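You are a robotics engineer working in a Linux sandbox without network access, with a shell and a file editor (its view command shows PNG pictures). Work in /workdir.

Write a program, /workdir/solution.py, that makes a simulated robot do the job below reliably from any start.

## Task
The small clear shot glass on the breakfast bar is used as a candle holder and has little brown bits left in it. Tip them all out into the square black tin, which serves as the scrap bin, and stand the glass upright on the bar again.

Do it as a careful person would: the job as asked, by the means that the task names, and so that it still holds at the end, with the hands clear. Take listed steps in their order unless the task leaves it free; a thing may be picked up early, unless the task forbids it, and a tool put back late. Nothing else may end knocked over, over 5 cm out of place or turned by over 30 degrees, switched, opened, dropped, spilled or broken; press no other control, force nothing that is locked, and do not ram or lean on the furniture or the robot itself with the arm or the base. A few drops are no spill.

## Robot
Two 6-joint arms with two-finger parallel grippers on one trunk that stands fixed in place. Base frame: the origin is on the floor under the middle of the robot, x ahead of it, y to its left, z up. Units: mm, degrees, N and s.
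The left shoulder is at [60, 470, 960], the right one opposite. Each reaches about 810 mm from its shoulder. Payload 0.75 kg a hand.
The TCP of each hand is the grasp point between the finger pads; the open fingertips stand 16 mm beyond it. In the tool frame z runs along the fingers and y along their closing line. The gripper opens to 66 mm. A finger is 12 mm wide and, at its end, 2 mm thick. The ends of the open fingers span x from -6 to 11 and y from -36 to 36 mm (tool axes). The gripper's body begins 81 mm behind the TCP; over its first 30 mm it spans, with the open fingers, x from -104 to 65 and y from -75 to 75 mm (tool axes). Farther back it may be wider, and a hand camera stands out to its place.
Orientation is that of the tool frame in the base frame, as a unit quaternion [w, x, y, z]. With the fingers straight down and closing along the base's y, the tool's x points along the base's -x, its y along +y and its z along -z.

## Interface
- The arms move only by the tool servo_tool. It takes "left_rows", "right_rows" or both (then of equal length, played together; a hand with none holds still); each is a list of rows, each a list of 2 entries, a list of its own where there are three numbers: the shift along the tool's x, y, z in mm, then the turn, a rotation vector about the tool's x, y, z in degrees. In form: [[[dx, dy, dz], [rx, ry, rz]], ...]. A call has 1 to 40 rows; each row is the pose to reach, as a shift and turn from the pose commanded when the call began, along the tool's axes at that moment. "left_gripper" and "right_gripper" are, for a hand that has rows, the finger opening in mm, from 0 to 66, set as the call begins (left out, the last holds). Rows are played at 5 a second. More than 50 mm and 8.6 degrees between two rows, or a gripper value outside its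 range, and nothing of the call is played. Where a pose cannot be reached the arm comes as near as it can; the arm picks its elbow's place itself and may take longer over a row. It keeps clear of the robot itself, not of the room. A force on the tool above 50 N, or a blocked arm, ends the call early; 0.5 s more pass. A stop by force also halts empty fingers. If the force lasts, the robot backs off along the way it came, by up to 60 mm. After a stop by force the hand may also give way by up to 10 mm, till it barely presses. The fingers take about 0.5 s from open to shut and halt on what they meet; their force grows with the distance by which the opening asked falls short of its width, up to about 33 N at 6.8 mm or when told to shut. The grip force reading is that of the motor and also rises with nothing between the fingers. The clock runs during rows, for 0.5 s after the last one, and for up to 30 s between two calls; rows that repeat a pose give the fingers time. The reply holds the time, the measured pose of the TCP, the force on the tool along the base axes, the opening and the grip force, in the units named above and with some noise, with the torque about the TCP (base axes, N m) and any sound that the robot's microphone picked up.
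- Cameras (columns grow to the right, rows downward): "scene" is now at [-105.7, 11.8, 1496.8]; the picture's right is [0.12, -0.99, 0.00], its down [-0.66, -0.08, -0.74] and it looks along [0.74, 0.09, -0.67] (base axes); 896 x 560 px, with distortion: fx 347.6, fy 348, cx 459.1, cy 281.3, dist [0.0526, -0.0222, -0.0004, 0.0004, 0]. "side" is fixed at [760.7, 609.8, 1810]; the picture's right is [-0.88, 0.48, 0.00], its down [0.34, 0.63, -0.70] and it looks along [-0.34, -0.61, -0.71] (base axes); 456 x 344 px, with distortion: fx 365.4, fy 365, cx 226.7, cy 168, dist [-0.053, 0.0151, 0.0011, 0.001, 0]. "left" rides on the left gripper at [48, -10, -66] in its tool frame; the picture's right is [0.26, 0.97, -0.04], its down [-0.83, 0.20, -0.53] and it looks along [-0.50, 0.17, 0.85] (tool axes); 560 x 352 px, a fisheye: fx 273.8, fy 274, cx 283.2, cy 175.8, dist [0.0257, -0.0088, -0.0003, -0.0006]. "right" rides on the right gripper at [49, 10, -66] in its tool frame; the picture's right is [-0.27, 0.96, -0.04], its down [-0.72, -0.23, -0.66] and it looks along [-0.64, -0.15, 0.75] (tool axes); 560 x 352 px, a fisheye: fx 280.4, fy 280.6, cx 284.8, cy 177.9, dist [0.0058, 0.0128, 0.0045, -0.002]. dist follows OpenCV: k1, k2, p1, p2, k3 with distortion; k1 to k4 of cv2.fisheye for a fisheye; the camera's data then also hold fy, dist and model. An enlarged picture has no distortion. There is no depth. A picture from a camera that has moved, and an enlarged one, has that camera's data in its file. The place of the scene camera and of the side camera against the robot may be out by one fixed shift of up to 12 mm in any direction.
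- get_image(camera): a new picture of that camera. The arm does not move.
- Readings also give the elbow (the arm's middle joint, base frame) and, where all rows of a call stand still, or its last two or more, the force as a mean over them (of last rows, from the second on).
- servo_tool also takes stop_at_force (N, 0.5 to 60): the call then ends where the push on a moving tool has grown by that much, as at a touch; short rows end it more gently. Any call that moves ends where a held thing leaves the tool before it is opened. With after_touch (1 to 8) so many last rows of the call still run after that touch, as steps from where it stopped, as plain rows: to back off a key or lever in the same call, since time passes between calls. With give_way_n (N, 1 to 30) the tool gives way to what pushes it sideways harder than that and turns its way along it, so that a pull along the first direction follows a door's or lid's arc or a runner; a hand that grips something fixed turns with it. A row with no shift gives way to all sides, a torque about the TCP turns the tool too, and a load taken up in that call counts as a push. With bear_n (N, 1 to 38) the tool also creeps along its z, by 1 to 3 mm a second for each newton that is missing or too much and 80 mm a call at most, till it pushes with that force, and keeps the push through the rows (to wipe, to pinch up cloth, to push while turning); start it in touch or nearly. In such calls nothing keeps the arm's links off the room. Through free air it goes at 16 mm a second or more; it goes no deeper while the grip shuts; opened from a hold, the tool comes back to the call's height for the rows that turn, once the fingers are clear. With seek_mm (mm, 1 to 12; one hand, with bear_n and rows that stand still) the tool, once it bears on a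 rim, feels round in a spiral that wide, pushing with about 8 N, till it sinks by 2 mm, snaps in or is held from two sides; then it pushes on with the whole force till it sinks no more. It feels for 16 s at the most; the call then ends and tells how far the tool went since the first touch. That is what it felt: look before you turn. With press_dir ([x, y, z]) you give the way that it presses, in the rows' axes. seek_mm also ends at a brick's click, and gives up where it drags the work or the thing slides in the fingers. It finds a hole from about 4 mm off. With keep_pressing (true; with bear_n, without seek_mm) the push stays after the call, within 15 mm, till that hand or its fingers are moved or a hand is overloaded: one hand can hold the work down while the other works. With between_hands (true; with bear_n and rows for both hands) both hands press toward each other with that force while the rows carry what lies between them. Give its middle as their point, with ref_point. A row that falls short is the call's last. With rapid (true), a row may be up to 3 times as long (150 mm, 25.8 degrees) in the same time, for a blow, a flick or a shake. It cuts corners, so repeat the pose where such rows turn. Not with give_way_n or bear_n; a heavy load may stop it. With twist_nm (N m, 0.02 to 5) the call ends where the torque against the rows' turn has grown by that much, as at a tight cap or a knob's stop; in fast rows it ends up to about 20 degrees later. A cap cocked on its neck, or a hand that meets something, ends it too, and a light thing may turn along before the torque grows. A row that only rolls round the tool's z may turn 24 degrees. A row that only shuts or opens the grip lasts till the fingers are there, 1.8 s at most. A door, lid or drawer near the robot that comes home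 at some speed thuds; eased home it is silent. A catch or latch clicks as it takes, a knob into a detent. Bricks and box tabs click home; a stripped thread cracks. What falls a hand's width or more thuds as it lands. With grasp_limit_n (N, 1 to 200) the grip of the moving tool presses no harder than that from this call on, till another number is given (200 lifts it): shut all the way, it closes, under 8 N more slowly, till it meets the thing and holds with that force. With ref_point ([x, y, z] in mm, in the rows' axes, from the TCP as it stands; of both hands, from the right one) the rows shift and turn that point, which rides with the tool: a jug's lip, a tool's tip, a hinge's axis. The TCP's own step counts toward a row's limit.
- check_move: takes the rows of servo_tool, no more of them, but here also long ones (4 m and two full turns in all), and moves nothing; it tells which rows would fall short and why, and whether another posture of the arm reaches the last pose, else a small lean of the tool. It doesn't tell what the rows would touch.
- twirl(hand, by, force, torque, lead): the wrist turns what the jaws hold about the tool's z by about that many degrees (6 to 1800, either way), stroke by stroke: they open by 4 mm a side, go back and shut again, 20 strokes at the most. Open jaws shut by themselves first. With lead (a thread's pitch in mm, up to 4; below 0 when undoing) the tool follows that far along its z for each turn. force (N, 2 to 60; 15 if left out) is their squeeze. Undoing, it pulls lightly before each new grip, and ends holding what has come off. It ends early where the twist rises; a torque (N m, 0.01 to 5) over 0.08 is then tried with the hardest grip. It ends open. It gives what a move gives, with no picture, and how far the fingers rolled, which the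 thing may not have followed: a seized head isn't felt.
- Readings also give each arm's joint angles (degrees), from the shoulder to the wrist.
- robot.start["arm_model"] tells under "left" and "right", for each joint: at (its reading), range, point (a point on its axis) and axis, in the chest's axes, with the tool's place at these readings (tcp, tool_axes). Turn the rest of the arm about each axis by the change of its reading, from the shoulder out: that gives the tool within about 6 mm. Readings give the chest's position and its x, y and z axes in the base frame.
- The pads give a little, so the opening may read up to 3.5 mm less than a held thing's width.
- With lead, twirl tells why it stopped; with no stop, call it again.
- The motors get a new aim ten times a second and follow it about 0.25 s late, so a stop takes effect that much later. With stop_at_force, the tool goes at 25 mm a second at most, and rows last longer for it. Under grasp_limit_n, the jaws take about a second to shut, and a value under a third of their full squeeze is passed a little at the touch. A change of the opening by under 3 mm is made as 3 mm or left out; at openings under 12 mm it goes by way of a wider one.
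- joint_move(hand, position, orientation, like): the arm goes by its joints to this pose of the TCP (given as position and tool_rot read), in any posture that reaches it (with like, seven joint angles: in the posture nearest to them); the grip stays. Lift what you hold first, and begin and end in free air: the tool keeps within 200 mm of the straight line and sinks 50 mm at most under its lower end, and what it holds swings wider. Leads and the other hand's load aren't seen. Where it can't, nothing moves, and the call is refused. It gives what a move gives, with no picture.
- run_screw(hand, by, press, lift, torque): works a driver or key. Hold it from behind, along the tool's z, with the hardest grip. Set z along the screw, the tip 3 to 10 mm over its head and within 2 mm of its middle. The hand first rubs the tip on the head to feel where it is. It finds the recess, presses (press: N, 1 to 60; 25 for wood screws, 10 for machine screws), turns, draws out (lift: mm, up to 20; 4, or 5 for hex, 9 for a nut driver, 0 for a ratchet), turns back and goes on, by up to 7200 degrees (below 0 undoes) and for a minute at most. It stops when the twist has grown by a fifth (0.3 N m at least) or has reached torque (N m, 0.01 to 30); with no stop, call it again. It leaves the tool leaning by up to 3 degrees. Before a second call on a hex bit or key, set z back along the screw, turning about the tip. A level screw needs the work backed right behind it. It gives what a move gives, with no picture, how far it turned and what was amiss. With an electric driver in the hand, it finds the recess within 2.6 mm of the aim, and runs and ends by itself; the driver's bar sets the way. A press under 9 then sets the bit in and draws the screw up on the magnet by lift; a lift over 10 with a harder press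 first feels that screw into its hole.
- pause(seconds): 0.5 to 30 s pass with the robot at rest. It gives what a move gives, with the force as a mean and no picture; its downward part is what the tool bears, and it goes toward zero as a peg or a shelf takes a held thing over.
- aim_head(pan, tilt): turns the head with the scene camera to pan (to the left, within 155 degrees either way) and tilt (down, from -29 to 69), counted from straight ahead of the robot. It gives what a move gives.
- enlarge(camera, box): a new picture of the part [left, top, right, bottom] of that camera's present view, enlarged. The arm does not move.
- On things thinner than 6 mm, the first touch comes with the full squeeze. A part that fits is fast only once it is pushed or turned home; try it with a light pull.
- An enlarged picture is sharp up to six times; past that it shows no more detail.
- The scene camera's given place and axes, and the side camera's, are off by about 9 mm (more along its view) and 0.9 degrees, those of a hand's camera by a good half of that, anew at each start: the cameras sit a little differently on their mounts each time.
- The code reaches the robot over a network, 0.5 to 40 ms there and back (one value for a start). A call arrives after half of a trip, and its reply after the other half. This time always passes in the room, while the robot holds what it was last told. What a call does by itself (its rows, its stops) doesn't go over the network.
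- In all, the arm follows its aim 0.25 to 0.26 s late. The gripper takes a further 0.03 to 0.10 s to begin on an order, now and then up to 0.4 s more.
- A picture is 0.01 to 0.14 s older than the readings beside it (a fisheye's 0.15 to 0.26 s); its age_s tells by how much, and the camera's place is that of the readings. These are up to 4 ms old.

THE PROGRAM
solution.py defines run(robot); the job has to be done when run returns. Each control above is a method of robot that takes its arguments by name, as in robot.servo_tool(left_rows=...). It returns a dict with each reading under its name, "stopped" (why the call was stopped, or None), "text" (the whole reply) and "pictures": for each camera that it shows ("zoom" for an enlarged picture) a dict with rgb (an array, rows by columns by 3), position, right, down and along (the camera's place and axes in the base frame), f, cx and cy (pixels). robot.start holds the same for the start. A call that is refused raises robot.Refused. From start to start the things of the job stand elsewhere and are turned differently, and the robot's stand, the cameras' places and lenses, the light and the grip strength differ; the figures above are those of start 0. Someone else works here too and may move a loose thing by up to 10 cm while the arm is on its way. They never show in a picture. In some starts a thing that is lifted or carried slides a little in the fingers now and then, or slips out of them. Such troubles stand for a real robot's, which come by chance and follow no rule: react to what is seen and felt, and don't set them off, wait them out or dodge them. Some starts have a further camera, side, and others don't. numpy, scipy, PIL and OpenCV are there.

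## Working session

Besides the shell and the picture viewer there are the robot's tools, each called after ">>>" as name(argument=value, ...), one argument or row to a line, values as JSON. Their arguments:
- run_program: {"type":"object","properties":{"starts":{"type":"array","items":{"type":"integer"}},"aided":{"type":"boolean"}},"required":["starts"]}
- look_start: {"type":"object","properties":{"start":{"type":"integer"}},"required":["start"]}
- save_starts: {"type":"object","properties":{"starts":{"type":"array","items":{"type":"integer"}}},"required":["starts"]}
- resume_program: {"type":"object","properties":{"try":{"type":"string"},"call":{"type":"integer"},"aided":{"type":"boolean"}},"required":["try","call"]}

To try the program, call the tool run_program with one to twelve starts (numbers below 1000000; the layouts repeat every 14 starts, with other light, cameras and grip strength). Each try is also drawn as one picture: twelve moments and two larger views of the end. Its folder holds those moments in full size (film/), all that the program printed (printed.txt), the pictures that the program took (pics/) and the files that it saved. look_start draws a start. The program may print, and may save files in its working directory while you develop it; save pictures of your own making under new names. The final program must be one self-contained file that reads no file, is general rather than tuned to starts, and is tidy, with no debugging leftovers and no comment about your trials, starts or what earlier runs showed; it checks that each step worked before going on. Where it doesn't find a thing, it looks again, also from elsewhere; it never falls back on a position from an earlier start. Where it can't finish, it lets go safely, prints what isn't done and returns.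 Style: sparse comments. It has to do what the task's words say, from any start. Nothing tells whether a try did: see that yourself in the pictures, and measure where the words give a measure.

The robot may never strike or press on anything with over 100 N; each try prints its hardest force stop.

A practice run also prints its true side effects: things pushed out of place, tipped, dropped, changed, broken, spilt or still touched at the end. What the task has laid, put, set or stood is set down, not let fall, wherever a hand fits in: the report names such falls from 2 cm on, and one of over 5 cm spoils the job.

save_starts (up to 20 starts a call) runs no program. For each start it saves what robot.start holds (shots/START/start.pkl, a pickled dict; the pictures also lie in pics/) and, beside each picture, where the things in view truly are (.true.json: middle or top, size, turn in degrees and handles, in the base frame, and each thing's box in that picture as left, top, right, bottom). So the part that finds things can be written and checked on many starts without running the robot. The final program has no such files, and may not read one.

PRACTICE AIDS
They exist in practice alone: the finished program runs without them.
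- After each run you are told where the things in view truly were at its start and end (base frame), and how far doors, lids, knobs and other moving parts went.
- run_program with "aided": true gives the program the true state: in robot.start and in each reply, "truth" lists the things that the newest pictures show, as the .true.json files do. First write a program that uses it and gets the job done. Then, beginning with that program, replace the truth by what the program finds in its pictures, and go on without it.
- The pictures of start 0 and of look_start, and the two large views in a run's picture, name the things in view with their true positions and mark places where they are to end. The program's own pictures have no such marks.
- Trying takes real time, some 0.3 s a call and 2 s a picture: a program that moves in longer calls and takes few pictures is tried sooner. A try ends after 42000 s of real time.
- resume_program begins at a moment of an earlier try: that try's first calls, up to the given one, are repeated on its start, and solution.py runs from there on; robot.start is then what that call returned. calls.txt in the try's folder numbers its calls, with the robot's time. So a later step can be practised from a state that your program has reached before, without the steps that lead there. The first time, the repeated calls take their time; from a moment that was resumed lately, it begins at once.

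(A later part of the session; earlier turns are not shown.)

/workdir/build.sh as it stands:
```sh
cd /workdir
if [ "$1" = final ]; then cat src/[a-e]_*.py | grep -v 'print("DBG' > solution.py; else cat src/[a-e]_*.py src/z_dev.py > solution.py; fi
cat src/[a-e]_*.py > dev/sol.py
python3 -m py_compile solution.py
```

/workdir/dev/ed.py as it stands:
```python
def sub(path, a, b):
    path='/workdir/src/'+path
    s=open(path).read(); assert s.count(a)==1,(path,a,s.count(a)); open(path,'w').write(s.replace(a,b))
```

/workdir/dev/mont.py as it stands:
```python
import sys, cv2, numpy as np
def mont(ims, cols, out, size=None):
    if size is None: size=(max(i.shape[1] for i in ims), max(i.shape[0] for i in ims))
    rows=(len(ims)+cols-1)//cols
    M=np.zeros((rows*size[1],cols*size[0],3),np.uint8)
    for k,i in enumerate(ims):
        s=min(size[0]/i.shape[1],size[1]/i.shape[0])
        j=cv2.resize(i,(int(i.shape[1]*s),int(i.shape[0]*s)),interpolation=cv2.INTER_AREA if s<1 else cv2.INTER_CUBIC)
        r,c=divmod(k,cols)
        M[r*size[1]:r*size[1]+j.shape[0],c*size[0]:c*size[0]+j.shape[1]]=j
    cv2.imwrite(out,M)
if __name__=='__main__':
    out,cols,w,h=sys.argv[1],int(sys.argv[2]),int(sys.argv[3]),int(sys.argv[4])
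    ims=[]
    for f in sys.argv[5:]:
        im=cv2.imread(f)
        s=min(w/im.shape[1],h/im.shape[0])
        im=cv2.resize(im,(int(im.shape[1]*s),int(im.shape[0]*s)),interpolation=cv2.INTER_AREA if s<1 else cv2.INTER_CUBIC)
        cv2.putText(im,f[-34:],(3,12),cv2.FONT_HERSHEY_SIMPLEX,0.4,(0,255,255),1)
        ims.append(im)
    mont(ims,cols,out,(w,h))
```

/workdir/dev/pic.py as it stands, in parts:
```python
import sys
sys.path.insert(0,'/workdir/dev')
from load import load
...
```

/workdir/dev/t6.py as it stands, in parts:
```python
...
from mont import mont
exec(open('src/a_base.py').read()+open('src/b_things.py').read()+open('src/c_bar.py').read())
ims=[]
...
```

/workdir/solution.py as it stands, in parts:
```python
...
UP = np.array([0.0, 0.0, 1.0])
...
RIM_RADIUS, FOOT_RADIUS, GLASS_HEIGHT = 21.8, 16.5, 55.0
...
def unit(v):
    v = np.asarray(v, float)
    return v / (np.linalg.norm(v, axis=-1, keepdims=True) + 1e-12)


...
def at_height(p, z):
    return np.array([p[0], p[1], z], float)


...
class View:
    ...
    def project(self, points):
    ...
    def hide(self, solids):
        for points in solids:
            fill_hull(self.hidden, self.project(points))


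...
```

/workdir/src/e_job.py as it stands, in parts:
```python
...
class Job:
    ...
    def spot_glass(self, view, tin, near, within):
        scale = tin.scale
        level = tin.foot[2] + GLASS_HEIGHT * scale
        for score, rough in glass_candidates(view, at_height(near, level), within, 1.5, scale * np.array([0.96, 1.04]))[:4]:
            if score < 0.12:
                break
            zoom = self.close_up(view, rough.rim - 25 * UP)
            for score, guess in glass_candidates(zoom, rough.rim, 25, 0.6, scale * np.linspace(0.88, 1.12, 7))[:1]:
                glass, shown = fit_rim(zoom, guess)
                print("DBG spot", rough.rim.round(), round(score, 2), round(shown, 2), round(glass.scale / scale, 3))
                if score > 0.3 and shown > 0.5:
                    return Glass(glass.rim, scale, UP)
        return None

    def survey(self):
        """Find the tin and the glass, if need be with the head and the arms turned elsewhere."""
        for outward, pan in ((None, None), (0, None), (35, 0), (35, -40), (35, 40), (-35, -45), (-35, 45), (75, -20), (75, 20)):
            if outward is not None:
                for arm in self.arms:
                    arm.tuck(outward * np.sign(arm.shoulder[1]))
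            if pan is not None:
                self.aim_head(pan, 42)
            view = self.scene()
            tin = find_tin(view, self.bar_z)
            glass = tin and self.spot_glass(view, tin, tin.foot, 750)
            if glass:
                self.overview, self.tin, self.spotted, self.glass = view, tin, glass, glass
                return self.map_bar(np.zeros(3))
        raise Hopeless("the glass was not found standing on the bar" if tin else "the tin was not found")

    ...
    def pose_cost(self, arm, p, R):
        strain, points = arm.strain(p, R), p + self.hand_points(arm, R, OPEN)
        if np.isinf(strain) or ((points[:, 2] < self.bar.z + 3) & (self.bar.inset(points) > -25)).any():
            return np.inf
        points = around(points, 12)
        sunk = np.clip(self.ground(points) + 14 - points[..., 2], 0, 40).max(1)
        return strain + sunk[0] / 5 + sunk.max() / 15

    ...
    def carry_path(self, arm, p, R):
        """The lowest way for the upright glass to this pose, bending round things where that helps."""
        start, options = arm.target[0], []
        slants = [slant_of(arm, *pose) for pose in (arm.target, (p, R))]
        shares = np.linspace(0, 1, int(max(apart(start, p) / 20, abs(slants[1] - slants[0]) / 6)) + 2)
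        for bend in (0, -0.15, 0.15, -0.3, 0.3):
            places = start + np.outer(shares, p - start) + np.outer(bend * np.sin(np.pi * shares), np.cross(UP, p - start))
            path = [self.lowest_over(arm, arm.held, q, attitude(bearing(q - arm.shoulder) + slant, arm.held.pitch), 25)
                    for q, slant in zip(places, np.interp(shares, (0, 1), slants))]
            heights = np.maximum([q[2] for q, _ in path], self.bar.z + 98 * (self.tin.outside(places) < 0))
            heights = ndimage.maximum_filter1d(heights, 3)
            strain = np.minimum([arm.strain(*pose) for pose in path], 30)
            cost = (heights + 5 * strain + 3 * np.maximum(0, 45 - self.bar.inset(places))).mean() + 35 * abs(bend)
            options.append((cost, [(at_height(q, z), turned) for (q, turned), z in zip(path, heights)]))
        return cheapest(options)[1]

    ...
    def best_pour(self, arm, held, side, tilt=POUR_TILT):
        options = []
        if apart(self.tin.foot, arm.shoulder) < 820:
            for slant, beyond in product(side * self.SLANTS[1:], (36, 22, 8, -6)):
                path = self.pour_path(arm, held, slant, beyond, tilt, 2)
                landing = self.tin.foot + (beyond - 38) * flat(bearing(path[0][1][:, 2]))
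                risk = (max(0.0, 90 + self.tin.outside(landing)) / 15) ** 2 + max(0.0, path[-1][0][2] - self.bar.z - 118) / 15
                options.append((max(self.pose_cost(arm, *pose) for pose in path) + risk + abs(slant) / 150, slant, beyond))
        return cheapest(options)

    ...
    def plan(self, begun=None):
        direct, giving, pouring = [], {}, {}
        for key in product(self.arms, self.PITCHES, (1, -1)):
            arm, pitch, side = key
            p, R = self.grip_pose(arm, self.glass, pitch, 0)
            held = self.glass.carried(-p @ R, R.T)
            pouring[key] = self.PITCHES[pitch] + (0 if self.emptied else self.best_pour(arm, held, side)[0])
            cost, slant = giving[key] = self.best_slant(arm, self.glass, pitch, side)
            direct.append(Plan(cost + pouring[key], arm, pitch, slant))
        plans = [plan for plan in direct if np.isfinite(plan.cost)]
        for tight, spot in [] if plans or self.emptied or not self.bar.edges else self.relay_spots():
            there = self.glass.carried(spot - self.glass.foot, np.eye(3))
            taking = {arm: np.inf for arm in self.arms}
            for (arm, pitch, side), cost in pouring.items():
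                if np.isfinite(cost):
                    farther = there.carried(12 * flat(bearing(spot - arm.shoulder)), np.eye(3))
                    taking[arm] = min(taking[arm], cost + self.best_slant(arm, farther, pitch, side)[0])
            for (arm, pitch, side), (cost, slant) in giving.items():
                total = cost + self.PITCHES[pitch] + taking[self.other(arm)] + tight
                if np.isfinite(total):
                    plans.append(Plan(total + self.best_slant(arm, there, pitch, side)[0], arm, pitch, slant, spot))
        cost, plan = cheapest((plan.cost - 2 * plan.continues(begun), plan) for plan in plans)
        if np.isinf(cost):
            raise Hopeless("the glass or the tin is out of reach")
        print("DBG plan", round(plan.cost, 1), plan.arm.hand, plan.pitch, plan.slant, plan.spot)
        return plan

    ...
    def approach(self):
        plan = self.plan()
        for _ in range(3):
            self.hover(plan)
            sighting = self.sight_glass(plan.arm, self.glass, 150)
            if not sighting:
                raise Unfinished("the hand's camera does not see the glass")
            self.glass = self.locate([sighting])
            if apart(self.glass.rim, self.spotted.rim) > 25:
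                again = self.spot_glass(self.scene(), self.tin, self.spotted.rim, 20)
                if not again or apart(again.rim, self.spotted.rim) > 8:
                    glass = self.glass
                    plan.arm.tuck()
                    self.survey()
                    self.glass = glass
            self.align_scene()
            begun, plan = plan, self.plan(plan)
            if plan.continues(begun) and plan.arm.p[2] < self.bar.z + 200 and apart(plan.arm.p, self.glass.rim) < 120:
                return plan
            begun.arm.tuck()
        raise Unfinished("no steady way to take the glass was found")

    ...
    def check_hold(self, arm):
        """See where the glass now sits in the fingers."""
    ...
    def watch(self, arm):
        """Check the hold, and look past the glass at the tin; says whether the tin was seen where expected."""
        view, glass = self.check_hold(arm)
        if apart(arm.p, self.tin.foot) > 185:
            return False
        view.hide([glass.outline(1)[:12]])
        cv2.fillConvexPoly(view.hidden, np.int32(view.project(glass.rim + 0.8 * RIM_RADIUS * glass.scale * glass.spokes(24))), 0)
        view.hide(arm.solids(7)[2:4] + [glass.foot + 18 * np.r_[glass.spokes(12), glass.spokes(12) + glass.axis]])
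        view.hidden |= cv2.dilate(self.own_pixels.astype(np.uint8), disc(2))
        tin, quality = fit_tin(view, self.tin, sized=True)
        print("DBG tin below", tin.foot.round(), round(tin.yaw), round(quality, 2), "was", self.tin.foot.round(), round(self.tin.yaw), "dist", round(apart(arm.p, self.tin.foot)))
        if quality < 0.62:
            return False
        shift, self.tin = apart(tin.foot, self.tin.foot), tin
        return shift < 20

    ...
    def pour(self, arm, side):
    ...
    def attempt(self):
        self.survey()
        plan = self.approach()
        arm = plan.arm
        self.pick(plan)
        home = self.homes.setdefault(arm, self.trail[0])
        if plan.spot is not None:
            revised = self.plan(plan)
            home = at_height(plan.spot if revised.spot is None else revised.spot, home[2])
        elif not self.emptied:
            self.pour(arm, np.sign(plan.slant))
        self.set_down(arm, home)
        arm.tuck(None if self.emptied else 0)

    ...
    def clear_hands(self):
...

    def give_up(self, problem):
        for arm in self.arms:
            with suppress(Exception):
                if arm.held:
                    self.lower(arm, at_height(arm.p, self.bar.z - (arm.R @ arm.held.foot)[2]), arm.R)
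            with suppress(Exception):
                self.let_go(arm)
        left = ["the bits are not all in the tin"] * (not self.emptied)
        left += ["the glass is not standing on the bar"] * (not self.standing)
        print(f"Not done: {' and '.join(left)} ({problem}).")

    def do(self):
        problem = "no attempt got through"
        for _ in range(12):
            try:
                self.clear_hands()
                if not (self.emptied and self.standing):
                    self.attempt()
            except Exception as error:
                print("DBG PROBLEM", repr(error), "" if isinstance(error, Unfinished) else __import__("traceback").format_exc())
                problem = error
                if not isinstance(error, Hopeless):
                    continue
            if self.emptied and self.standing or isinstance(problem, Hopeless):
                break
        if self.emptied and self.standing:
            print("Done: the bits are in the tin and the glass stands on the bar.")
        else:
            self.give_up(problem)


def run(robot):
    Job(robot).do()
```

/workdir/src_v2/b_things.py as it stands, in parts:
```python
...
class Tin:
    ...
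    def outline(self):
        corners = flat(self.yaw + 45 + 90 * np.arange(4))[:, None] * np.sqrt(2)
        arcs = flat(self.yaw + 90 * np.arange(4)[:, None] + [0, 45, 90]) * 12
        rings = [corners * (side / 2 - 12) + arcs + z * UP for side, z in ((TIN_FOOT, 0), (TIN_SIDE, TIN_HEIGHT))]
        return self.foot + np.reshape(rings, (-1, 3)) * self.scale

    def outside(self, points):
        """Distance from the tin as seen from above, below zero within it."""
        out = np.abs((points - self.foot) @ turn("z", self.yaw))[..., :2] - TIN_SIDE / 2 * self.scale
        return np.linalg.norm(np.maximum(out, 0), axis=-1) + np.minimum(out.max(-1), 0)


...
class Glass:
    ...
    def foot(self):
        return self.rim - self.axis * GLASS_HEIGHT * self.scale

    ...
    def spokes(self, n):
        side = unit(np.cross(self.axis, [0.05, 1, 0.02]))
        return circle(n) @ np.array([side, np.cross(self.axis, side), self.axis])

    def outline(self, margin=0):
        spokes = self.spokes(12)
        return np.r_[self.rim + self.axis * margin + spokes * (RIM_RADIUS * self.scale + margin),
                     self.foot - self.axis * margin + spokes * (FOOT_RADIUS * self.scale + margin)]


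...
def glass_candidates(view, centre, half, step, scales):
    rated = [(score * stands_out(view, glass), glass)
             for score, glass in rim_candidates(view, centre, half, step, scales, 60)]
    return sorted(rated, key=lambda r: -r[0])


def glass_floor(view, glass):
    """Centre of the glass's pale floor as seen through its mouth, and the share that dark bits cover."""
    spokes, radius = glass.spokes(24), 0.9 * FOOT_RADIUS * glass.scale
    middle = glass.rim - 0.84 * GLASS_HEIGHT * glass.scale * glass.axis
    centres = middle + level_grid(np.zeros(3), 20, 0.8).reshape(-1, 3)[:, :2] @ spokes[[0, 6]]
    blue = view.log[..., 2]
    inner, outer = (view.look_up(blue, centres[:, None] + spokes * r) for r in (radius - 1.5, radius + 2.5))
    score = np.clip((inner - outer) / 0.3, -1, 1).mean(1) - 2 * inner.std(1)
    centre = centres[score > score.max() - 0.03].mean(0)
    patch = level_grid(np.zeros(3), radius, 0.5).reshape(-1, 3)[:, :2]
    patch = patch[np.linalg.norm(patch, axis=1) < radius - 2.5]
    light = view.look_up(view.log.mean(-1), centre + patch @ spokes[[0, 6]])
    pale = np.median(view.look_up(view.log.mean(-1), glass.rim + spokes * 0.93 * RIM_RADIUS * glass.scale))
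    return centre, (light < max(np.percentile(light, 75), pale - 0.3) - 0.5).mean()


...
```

```bash
cd /workdir && cat > /tmp/e2.py <<'EOF'
import sys; sys.path.insert(0,'/workdir/dev')
from ed import sub
sub('e_job.py','''        level = tin.foot[2] + GLASS_HEIGHT * scale
        for score, rough in glass_candidates(view, at_height(near, level), within, 1.5, scale * np.array([0.96, 1.04]))[:4]:
''','''        centre = at_height(near, tin.foot[2] + GLASS_HEIGHT * scale)
        for score, rough in glass_candidates(view, centre, within, 1.5, scale * np.array([0.96, 1.04]))[:4]:
''')
sub('e_job.py','''        for outward, pan in ((None, None), (0, None), (35, 0), (35, -40), (35, 40), (-35, -45), (-35, 45), (75, -20), (75, 20)):
''','''        for outward, pan in ((None, None), (0, None), (35, 0), (35, -40), (35, 40),
                             (-35, -45), (-35, 45), (75, -20), (75, 20)):
''')
sub('e_job.py','''        for bend in (0, -0.15, 0.15, -0.3, 0.3):
            places = start + np.outer(shares, p - start) + np.outer(bend * np.sin(np.pi * shares), np.cross(UP, p - start))
''','''        bow = np.outer(np.sin(np.pi * shares), np.cross(UP, p - start))
        for bend in (0, -0.15, 0.15, -0.3, 0.3):
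            places = start + np.outer(shares, p - start) + bend * bow
''')
sub('e_job.py','''                risk = (max(0.0, 90 + self.tin.outside(landing)) / 15) ** 2 + max(0.0, path[-1][0][2] - self.bar.z - 118) / 15
                options.append((max(self.pose_cost(arm, *pose) for pose in path) + risk + abs(slant) / 150, slant, beyond))
''','''                off_centre = max(0.0, 90 + self.tin.outside(landing))
                too_high = max(0.0, path[-1][0][2] - self.bar.z - 118)
                cost = max(self.pose_cost(arm, *pose) for pose in path) + abs(slant) / 150
                options.append((cost + (off_centre / 15) ** 2 + too_high / 15, slant, beyond))
''')
sub('e_job.py','''        view.hide([glass.outline(1)[:12]])
        cv2.fillConvexPoly(view.hidden, np.int32(view.project(glass.rim + 0.8 * RIM_RADIUS * glass.scale * glass.spokes(24))), 0)
''','''        mouth = glass.rim + 0.8 * RIM_RADIUS * glass.scale * glass.spokes(24)
        view.hide([glass.outline(1)[:12]])
        cv2.fillConvexPoly(view.hidden, np.int32(view.project(mouth)), 0)
''')
sub('e_job.py','''            view, glass = self.check_hold(arm)
            floor, covered = glass_floor(view, glass)
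            print("DBG floor", round(covered, 3), unit(glass.rim - floor).round(2), glass.axis.round(2))
            if covered < 0.012:
''','''            covered = covered_floor(*self.check_hold(arm))
            print("DBG floor", round(covered, 3))
            if covered < 0.012:
''')
sub('b_things.py','''def glass_floor(view, glass):
    """Centre of the glass's pale floor as seen through its mouth, and the share that dark bits cover."""''','''def covered_floor(view, glass):
    """The share of the glass's pale floor, seen through its mouth, that dark bits cover."""''')
sub('b_things.py','''    return centre, (light < max''','''    return (light < max''')
sub('e_job.py','''        problem = "no attempt got through"
        for _ in range(12):
            try:
                self.clear_hands()
                if not (self.emptied and self.standing):
                    self.attempt()
            except Exception as error:
                print("DBG PROBLEM", repr(error), "" if isinstance(error, Unfinished) else __import__("traceback").format_exc())
                problem = error
                if not isinstance(error, Hopeless):
                    continue
            if self.emptied and self.standing or isinstance(problem, Hopeless):
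                break
        if self.emptied and self.standing:
            print("Done: the bits are in the tin and the glass stands on the bar.")
        else:
            self.give_up(problem)
''','''        problem = "no attempt got through"
        for _ in range(12):
            try:
                self.clear_hands()
                if not self.undone():
                    self.attempt()
                if not self.undone():
                    break
            except Hopeless as error:
                problem = error
                break
            except Exception as error:
                print("DBG PROBLEM", repr(error), "" if isinstance(error, Unfinished) else __import__("traceback").format_exc())
                problem = error
                print(f"Recovering: {error}.")
        if self.undone():
            self.give_up(problem)
        else:
            print("Done: the bits are in the tin and the glass stands on the bar.")
''')
sub('e_job.py','''        left = ["the bits are not all in the tin"] * (not self.emptied)
        left += ["the glass is not standing on the bar"] * (not self.standing)
        print(f"Not done: {' and '.join(left)} ({problem}).")
''','''        print(f"Not done: {' and '.join(self.undone())} ({problem}).")
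''')
sub('e_job.py','''    def give_up(self, problem):
''','''    def undone(self):
        goals = {"the bits are not all in the tin": self.emptied, "the glass is not standing on the bar": self.standing}
        return [lack for lack, reached in goals.items() if not reached]

    def give_up(self, problem):
''')
EOF
python3 /tmp/e2.py; sh build.sh final; awk 'length>120{print FILENAME":"NR": "$0}' solution.py; grep -n "DBG\|open(\|pickle\|truth" solution.py; head -30 runs/015_start15/calls.txt
```

```text
1 5.0 s servo_tool
2 8.1 s servo_tool
3 8.1 s get_image
4 8.8 s enlarge
5 13.0 s servo_tool
6 16.1 s servo_tool
7 24.4 s servo_tool
8 25.4 s pause
9 25.4 s get_image
10 25.6 s get_image
11 25.6 s enlarge
12 28.6 s servo_tool
13 29.6 s servo_tool
14 30.6 s pause
15 30.6 s get_image
16 31.9 s servo_tool
17 32.9 s pause
18 32.9 s get_image
19 33.9 s servo_tool
20 34.9 s pause
21 34.9 s get_image
22 36.7 s servo_tool
23 37.6 s servo_tool
24 38.5 s servo_tool
25 39.4 s servo_tool
26 40.3 s servo_tool
27 41.3 s pause
28 41.3 s get_image
29 43.5 s servo_tool
30 44.4 s servo_tool
```

```bash
cd /workdir && cat > /tmp/e3.py <<'EOF'
import sys; sys.path.insert(0,'/workdir/dev')
from ed import sub
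sub('e_job.py','''            glass = tin and self.spot_glass(view, tin, tin.foot, 750)
            if glass:
''','''            glass = tin and self.spot_glass(view, tin, tin.foot, 750)
            self.standing = glass is not None
            if glass:
''')
sub('e_job.py','''self.PITCHES[pitch] + (0 if self.emptied else self.best_pour(arm, held, side)[0])''','''self.PITCHES[pitch] + self.best_pour(arm, held, side)[0]''')
sub('e_job.py','''[] if plans or self.emptied or not self.bar.edges else''','''[] if plans or not self.bar.edges else''')
sub('e_job.py','''        self.survey()
        plan = self.approach()
''','''        plan = self.approach()
''')
sub('e_job.py','''        elif not self.emptied:
            self.pour(''','''        else:
            self.pour(''')
sub('e_job.py','''                if not self.undone():
                    self.attempt()
                if not self.undone():
''','''                if self.undone():
                    self.survey()
                if self.undone():
                    self.attempt()
                if not self.undone():
''')
sub('e_job.py','''"the glass is not standing on the bar": self.standing}''','''"the glass is not seen standing": self.standing}''')
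EOF
python3 /tmp/e3.py; sh build.sh final; awk 'length>120{print FILENAME":"NR": "$0}' solution.py; sed -n '/# The whole job/,$p' solution.py
```

```text
    # The whole job

    def attempt(self):
        plan = self.approach()
        arm = plan.arm
        self.pick(plan)
        home = self.homes.setdefault(arm, self.trail[0])
        if plan.spot is not None:
            revised = self.plan(plan)
            home = at_height(plan.spot if revised.spot is None else revised.spot, home[2])
        else:
            self.pour(arm, np.sign(plan.slant))
        self.set_down(arm, home)
        arm.tuck(None if self.emptied else 0)

    def put_back(self, arm):
        """Stand a glass that is still held on the nearest free place that it passed."""
        if self.way_back:
            reached = np.argmax([np.trace(R.T @ arm.R) for _, R in self.way_back])
            arm.follow(self.way_back[reached:])
            self.way_back = []
        free = self.trail[:1] + [spot for spot in self.trail if self.room_at(spot) > 45]
        self.set_down(arm, min(free, key=lambda spot: apart(spot, self.trail[-1])), nearest=True)

    def clear_hands(self):
        for arm in sorted(self.arms, key=lambda arm: not arm.held):
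            if arm.held:
                self.put_back(arm)
            self.let_go(arm)
            if abs(arm.p[1]) < abs(arm.shoulder[1]) - 60:
                arm.tuck(0)
            elif self.bar:
                arm.tuck()

    def undone(self):
        goals = {"the bits are not all in the tin": self.emptied, "the glass is not seen standing": self.standing}
        return [lack for lack, reached in goals.items() if not reached]

    def give_up(self, problem):
        for arm in self.arms:
            with suppress(Exception):
                if arm.held:
                    self.lower(arm, at_height(arm.p, self.bar.z - (arm.R @ arm.held.foot)[2]), arm.R)
            with suppress(Exception):
                self.let_go(arm)
        print(f"Not done: {' and '.join(self.undone())} ({problem}).")

    def do(self):
        problem = "no attempt got through"
        for _ in range(12):
            try:
                self.clear_hands()
                if self.undone():
                    self.survey()
                if self.undone():
                    self.attempt()
                if not self.undone():
                    break
            except Hopeless as error:
                problem = error
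                break
            except Exception as error:
                problem = error
                print(f"Recovering: {error}.")
        if self.undone():
            self.give_up(problem)
        else:
            print("Done: the bits are in the tin and the glass stands on the bar.")


def run(robot):
    Job(robot).do()
```

>>> run_program(
  starts=[200,201,202,203,204,205,206,207,208,209,210,211],
)

```text
start 200: the program ran to its end; ended at 101 s after 73 calls; force stops 0; side effects: none; picture: runs/016_start200/film.png
truly, at the start (base frame, mm): shot glass middle [529.0, 454.0, 899.0], turned -96.0 degrees; brownie tin middle [367.0, 641.0, 892.0], turned 144.0 degrees; tealight middle [663.0, 393.0, 880.0], turned 150.0 degrees
truly, at the end (base frame, mm): shot glass middle [535.0, 452.0, 899.0], turned -83.0 degrees; brownie tin middle [367.0, 641.0, 892.0], turned 144.0 degrees
truly, parts that move: grounds drawer slides from 0 (shut) to 72 (open) mm: 0 at the start, 0 to 0 on the way, 0 at the end
Done: the bits are in the tin and the glass stands on the bar.

start 201: the program ran to its end; ended at 102 s after 77 calls; force stops 0; side effects: none; picture: runs/016_start201/film.png
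truly, at the start (base frame, mm): shot glass middle [730.0, -347.0, 898.0], turned -79.0 degrees; brownie tin middle [458.0, -133.0, 891.0], turned -146.0 degrees; coffee mill crank middle [482.0, 288.0, 930.0], turned to 0.0 degrees (shut 0.0, open 360.0)
truly, at the end (base frame, mm): shot glass middle [732.0, -344.0, 898.0], turned -67.0 degrees; brownie tin middle [458.0, -133.0, 891.0], turned -146.0 degrees; coffee mill crank middle [482.0, 288.0, 930.0], turned to 0.0 degrees (shut 0.0, open 360.0)
truly, parts that move: coffee mill crank turns from 0 (shut) to 360 (open) degrees: 0 at the start, 0 to 0 on the way, 0 at the end; grounds drawer slides from 0 (shut) to 72 (open) mm: 0 at the start, 0 to 0 on the way, 0 at the end
Done: the bits are in the tin and the glass stands on the bar.

start 202: the program ran to its end; ended at 102 s after 71 calls; force stops 0; side effects: none; picture: runs/016_start202/film.png
truly, at the start (base frame, mm): shot glass middle [618.0, -372.0, 988.0], turned -155.0 degrees; brownie tin middle [524.0, -60.0, 980.0], turned 96.0 degrees; tealight middle [585.0, -583.0, 967.0], turned -43.0 degrees
truly, at the end (base frame, mm): shot glass middle [623.0, -371.0, 988.0], turned -140.0 degrees; brownie tin middle [524.0, -60.0, 980.0], turned 96.0 degrees; tealight middle [585.0, -583.0, 967.0], turned -43.0 degrees
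truly, parts that move: grounds drawer slides from 0 (shut) to 79 (open) mm: 0 at the start, 0 to 0 on the way, 0 at the end; coffee mill crank turns from 0 (shut) to 360 (open) degrees: 0 at the start, 0 to 0 on the way, 0 at the end
Done: the bits are in the tin and the glass stands on the bar.

start 203: the program ran to its end; ended at 96 s after 72 calls; force stops 0; side effects: none; picture: runs/016_start203/film.png
truly, at the start (base frame, mm): shot glass middle [552.0, -494.0, 991.0], turned -111.0 degrees; brownie tin middle [495.0, -15.0, 983.0], turned -22.0 degrees; tealight middle [538.0, -588.0, 970.0], turned 99.0 degrees
truly, at the end (base frame, mm): shot glass middle [558.0, -491.0, 991.0], turned -106.0 degrees; brownie tin middle [495.0, -15.0, 983.0], turned -22.0 degrees; tealight middle [538.0, -588.0, 970.0], turned 99.0 degrees
truly, parts that move: grounds drawer slides from 0 (shut) to 79 (open) mm: 0 at the start, 0 to 0 on the way, 0 at the end; coffee mill crank turns from 0 (shut) to 360 (open) degrees: 0 at the start, 0 to 0 on the way, 0 at the end
Done: the bits are in the tin and the glass stands on the bar.

start 204: the program ran to its end; ended at 110 s after 76 calls; force stops 0; side effects: none; picture: runs/016_start204/film.png
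truly, at the start (base frame, mm): shot glass middle [727.0, -199.0, 904.0], turned -72.0 degrees; brownie tin middle [524.0, -22.0, 897.0], turned -42.0 degrees
truly, at the end (base frame, mm): shot glass middle [707.0, -172.0, 904.0], turned -72.0 degrees; brownie tin middle [524.0, -22.0, 897.0], turned -42.0 degrees; coffee mill crank middle [485.0, 446.0, 936.0], turned to 0.0 degrees (shut 0.0, open 360.0)
truly, parts that move: coffee mill crank turns from 0 (shut) to 360 (open) degrees: 0 at the start, 0 to 0 on the way, 0 at the end
Recovering: the glass slid in the fingers.
Done: the bits are in the tin and the glass stands on the bar.

start 205: the program ran to its end; ended at 88 s after 69 calls; force stops 0; side effects: none; picture: runs/016_start205/film.png
truly, at the start (base frame, mm): shot glass middle [427.0, -673.0, 884.0], turned -116.0 degrees; brownie tin middle [400.0, -426.0, 877.0], turned 40.0 degrees
truly, at the end (base frame, mm): shot glass middle [428.0, -671.0, 884.0], turned -86.0 degrees; brownie tin middle [400.0, -426.0, 877.0], turned 40.0 degrees
truly, parts that move: grounds drawer slides from 0 (shut) to 70 (open) mm: 0 at the start, 0 to 0 on the way, 0 at the end; coffee mill crank turns from 0 (shut) to 360 (open) degrees: 0 at the start, 0 to 0 on the way, 0 at the end
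Done: the bits are in the tin and the glass stands on the bar.

start 206: the program ran to its end; ended at 89 s after 69 calls; force stops 0; side effects: none; picture: runs/016_start206/film.png
truly, at the start (base frame, mm): shot glass middle [465.0, -692.0, 864.0], turned -94.0 degrees; brownie tin middle [366.0, -445.0, 857.0], turned 4.0 degrees; teaspoon middle [520.0, -445.0, 842.0], turned 33.0 degrees; bean ramekin middle [555.0, -337.0, 859.0], turned -65.0 degrees; water jug middle [639.0, -435.0, 905.0], turned 163.0 degrees; strawberry middle [543.0, -618.0, 856.0], turned 167.0 degrees; strawberry middle [564.0, -600.0, 856.0], turned 95.0 degrees; berry bowl middle [566.0, -623.0, 860.0], turned -121.0 degrees; strawberry middle [554.0, -642.0, 856.0], turned -121.0 degrees; strawberry middle [587.0, -614.0, 856.0], turned 23.0 degrees; strawberry middle [581.0, -640.0, 856.0], turned -49.0 degrees
truly, at the end (base frame, mm): shot glass middle [470.0, -690.0, 864.0], turned -79.0 degrees; brownie tin middle [366.0, -445.0, 857.0], turned 4.0 degrees
truly, parts that move: grounds drawer slides from 0 (shut) to 69 (open) mm: 0 at the start, 0 to 0 on the way, 0 at the end; coffee mill crank turns from 0 (shut) to 360 (open) degrees: 0 at the start, 0 to 0 on the way, 0 at the end
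Done: the bits are in the tin and the glass stands on the bar.

start 207: the program ran to its end; ended at 104 s after 74 calls; force stops 0; side effects: none; picture: runs/016_start207/film.png
truly, at the start (base frame, mm): shot glass middle [770.0, -250.0, 895.0], turned 119.0 degrees; brownie tin middle [465.0, 15.0, 888.0], turned -14.0 degrees; coffee mill crank middle [456.0, 413.0, 927.0], turned to 0.0 degrees (shut 0.0, open 360.0); grounds drawer middle [534.0, 327.0, 889.0], slid to 0.0 (shut 0.0, open 72.0)
truly, at the end (base frame, mm): shot glass middle [630.0, -112.0, 895.0], turned 144.0 degrees; brownie tin middle [465.0, 15.0, 888.0], turned -14.0 degrees; coffee mill crank middle [456.0, 413.0, 927.0], turned to 0.0 degrees (shut 0.0, open 360.0)
truly, parts that move: coffee mill crank turns from 0 (shut) to 360 (open) degrees: 0 at the start, 0 to 0 on the way, 0 at the end; grounds drawer slides from 0 (shut) to 72 (open) mm: 0 at the start, 0 to 0 on the way, 0 at the end
Recovering: the glass slid in the fingers.
Done: the bits are in the tin and the glass stands on the bar.

start 208: the program ran to its end; ended at 93 s after 70 calls; force stops 0; side effects: none; picture: runs/016_start208/film.png
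truly, at the start (base frame, mm): shot glass middle [585.0, -560.0, 901.0], turned 115.0 degrees; brownie tin middle [502.0, -112.0, 894.0], turned 68.0 degrees
truly, at the end (base frame, mm): shot glass middle [588.0, -561.0, 901.0], turned 114.0 degrees; brownie tin middle [502.0, -112.0, 894.0], turned 68.0 degrees
truly, parts that move: grounds drawer slides from 0 (shut) to 72 (open) mm: 0 at the start, 0 to 0 on the way, 0 at the end; coffee mill crank turns from 0 (shut) to 360 (open) degrees: 0 at the start, 0 to 0 on the way, 0 at the end
Done: the bits are in the tin and the glass stands on the bar.

start 209: the program ran to its end; ended at 90 s after 65 calls; force stops 0; side effects: none; picture: runs/016_start209/film.png
truly, at the start (base frame, mm): shot glass middle [500.0, -535.0, 870.0], turned 2.0 degrees; brownie tin middle [436.0, -326.0, 863.0], turned -36.0 degrees
truly, at the end (base frame, mm): shot glass middle [500.0, -533.0, 870.0], turned 2.0 degrees; brownie tin middle [436.0, -326.0, 863.0], turned -36.0 degrees
truly, parts that move: grounds drawer slides from 0 (shut) to 70 (open) mm: 0 at the start, 0 to 0 on the way, 0 at the end
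Done: the bits are in the tin and the glass stands on the bar.

start 210: the program ran to its end; ended at 108 s after 88 calls; force stops 0; side effects: none; picture: runs/016_start210/film.png
truly, at the start (base frame, mm): shot glass middle [755.0, -309.0, 997.0], turned -163.0 degrees; brownie tin middle [442.0, -69.0, 989.0], turned -11.0 degrees; coffee mill crank middle [340.0, 416.0, 1033.0], turned to 0.0 degrees (shut 0.0, open 360.0); grounds drawer middle [434.0, 327.0, 991.0], slid to 0.0 (shut 0.0, open 80.0); apple middle [599.0, 477.0, 1013.0], turned -38.0 degrees; bean ramekin middle [457.0, 198.0, 992.0], turned -31.0 degrees; fruit bowl middle [641.0, 492.0, 1006.0], turned -40.0 degrees; orange middle [650.0, 535.0, 1016.0]; apple middle [676.0, 466.0, 1011.0], turned -40.0 degrees
truly, at the end (base frame, mm): shot glass middle [755.0, -308.0, 997.0], turned -163.0 degrees; brownie tin middle [442.0, -69.0, 989.0], turned -11.0 degrees; coffee mill crank middle [340.0, 416.0, 1033.0], turned to 0.0 degrees (shut 0.0, open 360.0); grounds drawer middle [434.0, 327.0, 991.0], slid to 0.0 (shut 0.0, open 80.0); apple middle [599.0, 477.0, 1013.0], turned -38.0 degrees; bean ramekin middle [457.0, 198.0, 992.0], turned -31.0 degrees; fruit bowl middle [641.0, 492.0, 1006.0], turned -40.0 degrees; orange middle [650.0, 535.0, 1016.0]; apple middle [676.0, 466.0, 1011.0], turned -40.0 degrees
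truly, parts that move: coffee mill crank turns from 0 (shut) to 360 (open) degrees: 0 at the start, 0 to 0 on the way, 0 at the end; grounds drawer slides from 0 (shut) to 80 (open) mm: 0 at the start, 0 to 0 on the way, 0 at the end
Done: the bits are in the tin and the glass stands on the bar.

start 211: the program ran to its end; ended at 176 s after 115 calls; force stops 0; side effects: none; picture: runs/016_start211/film.png
truly, at the start (base frame, mm): shot glass middle [729.0, -227.0, 889.0], turned 104.0 degrees; brownie tin middle [695.0, 172.0, 882.0], turned 20.0 degrees
truly, at the end (base frame, mm): shot glass middle [631.0, -10.0, 889.0], turned 118.0 degrees; brownie tin middle [695.0, 172.0, 882.0], turned 20.0 degrees
truly, parts that move: grounds drawer slides from 0 (shut) to 71 (open) mm: 0 at the start, 0 to 0 on the way, 0 at the end; coffee mill crank turns from 0 (shut) to 360 (open) degrees: 0 at the start, 0 to 0 on the way, 0 at the end
Done: the bits are in the tin and the glass stands on the bar.
```

```bash
cd /workdir && cat > dev/ends.py <<'EOF'
import sys, glob, re, cv2, numpy as np
sys.path.insert(0,'/workdir/dev')
from mont import mont
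run=sys.argv[1]
A,B,C=[],[],[]
for d in sorted(glob.glob(f'/workdir/runs/{run}_start*'), key=lambda s:int(s.split('start')[-1])):
    name=d.split('start')[-1]
    calls=[l.split() for l in open(d+'/calls.txt')]
    hand=sorted(glob.glob(d+'/pics/*_left.png')+glob.glob(d+'/pics/*_right.png'))
    idx={int(re.search(r'(\d+)_\w+.png',f).group(1)):f for f in hand}
    t={int(c[0]):float(c[1]) for c in calls}; kind={int(c[0]):c[3] for c in calls}
    # picture after the pour: preceded by three long servo calls
    after=[i for i in idx if i>4 and all(kind.get(i-k)=='servo_tool' and t[i-k]-t[i-k-1]>3.2 for k in (1,2,3))]
    def tag(im,s):
        im=im.copy(); cv2.putText(im,s,(5,24),cv2.FONT_HERSHEY_SIMPLEX,0.8,(0,255,255),2); return im
    if after: A.append(tag(cv2.imread(idx[after[-1]]),name))
    B.append(tag(cv2.imread(idx[max(idx)]),name))
    C.append(tag(cv2.imread(d+'/film.png')[600:,:640],name))
mont(A,3,'/tmp/endA.png',(560,352)); mont(B,3,'/tmp/endB.png',(560,352)); mont(C,3,'/tmp/endC.png',(640,400))
print(len(A),len(B))
EOF
python3 dev/ends.py 016
```

```text
4 12
```

View /tmp/endA.png

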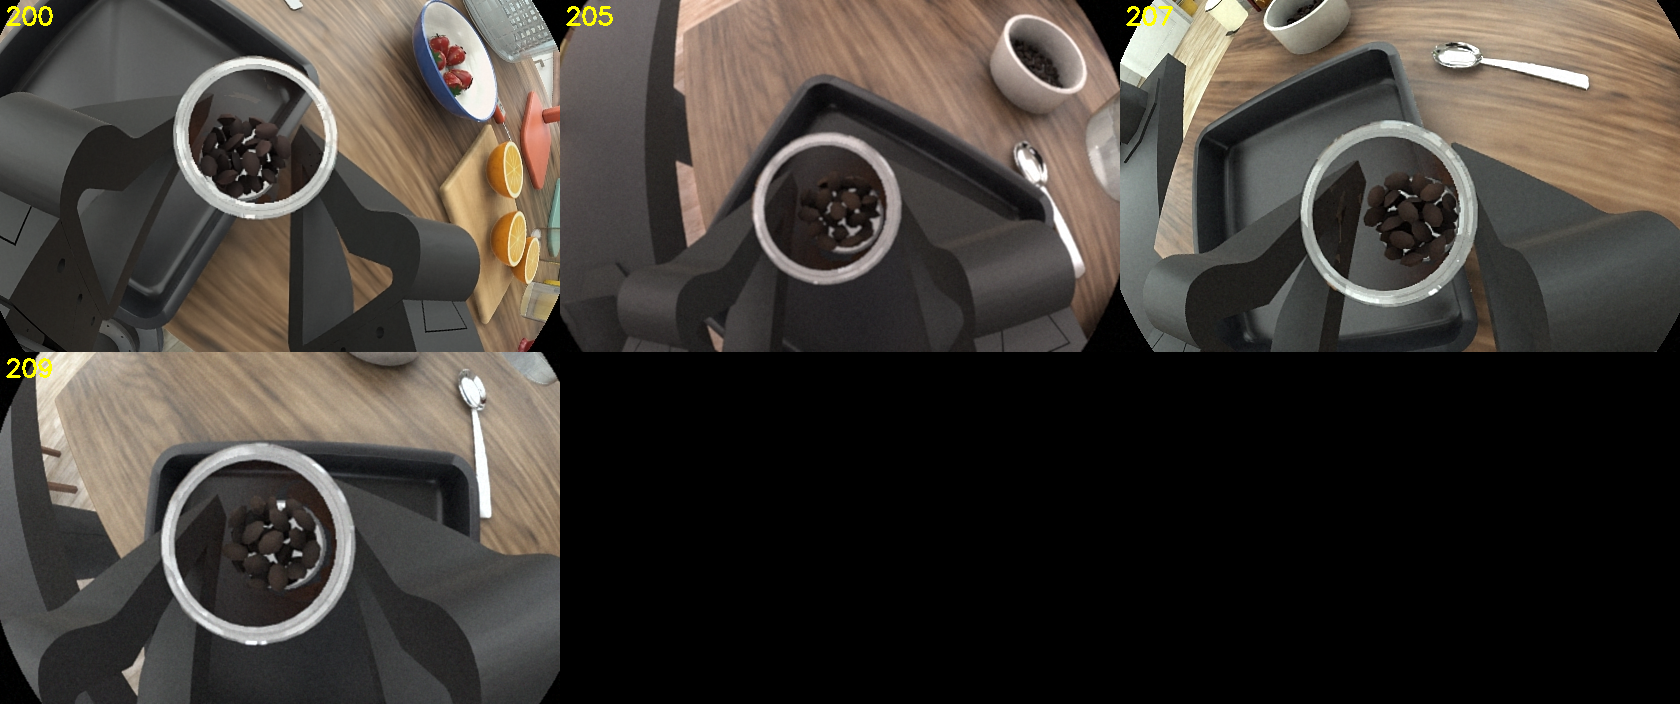

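View /tmp/endB.png

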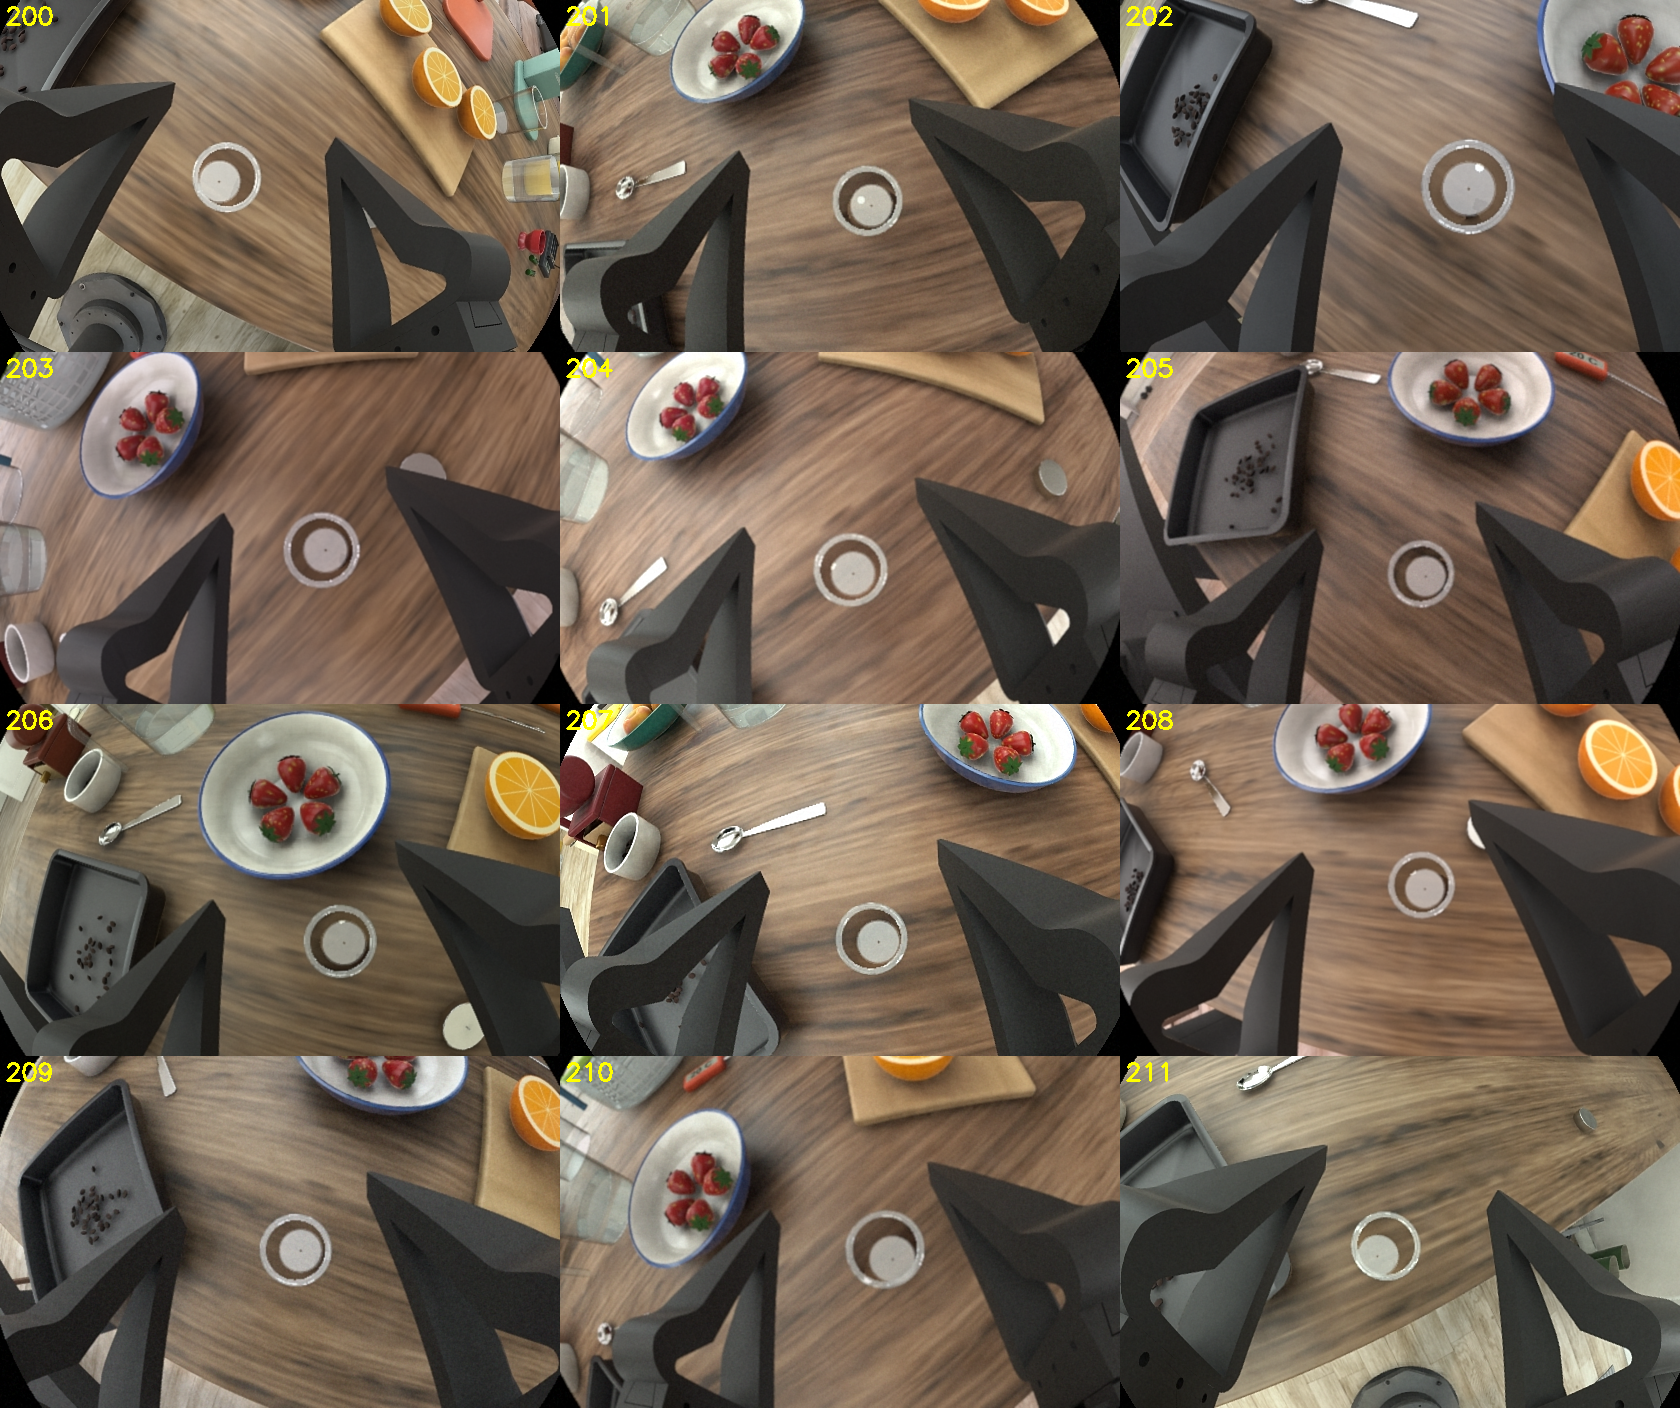

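```bash
cd /workdir && ls runs/016_start202/pics | grep png | tr '\n' ' '; sed -n 30,72p runs/016_start202/calls.txt | tr '\n' ';'; python3 - <<'EOF'
import cv2,glob,sys
sys.path.insert(0,'/workdir/dev')
from mont import mont
def last(n,k=-1): return cv2.imread(sorted(glob.glob(f'/workdir/runs/016_start{n}/pics/*_right.png'))[k])
a=last(202)[130:250,270:430]; b=last(205)[0:120,0:160]
first=cv2.imread(sorted(glob.glob('/workdir/runs/016_start202/pics/*_right.png'))[2])
mont([a,b,last(202,-2),last(202,-3),last(205,-3),last(205,-4)],3,'/tmp/z.png',(560,400))
EOF
```

```text
000_left.png 000_right.png 000_scene.png 000_side.png 001_scene.png 002_zoom.png 009_right.png 010_scene.png 011_zoom.png 018_right.png 022_right.png 025_right.png 029_right.png 032_right.png 034_right.png 038_right.png 040_right.png 043_right.png 045_right.png 047_right.png 050_right.png 052_right.png 054_right.png 062_right.png 065_right.png 067_right.png 069_right.png 080_right.png 085_right.png 30 44.9 s servo_tool;31 44.9 s get_image;32 46.8 s servo_tool;33 46.8 s get_image;34 48.9 s servo_tool;35 48.9 s get_image;36 50.0 s servo_tool;37 50.0 s get_image;38 51.7 s servo_tool;39 51.7 s get_image;40 54.0 s servo_tool;41 54.0 s get_image;42 56.1 s servo_tool;43 56.1 s get_image;44 57.2 s servo_tool;45 57.2 s get_image;46 58.4 s servo_tool;47 59.3 s servo_tool;48 62.8 s servo_tool;49 69.0 s servo_tool;50 73.7 s servo_tool;51 73.7 s get_image;52 75.9 s servo_tool;53 75.9 s get_image;54 78.5 s servo_tool;55 78.5 s get_image;56 80.5 s servo_tool;57 80.5 s get_image;58 81.4 s servo_tool;59 82.3 s servo_tool;60 83.4 s servo_tool;61 84.4 s servo_tool;62 85.5 s servo_tool;63 86.6 s servo_tool;64 87.9 s servo_tool;65 89.0 s servo_tool;66 89.0 s get_image;67 91.2 s servo_tool;68 94.3 s servo_tool;69 95.3 s pause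;70 95.3 s get_image;71 101.5 s servo_tool;
```

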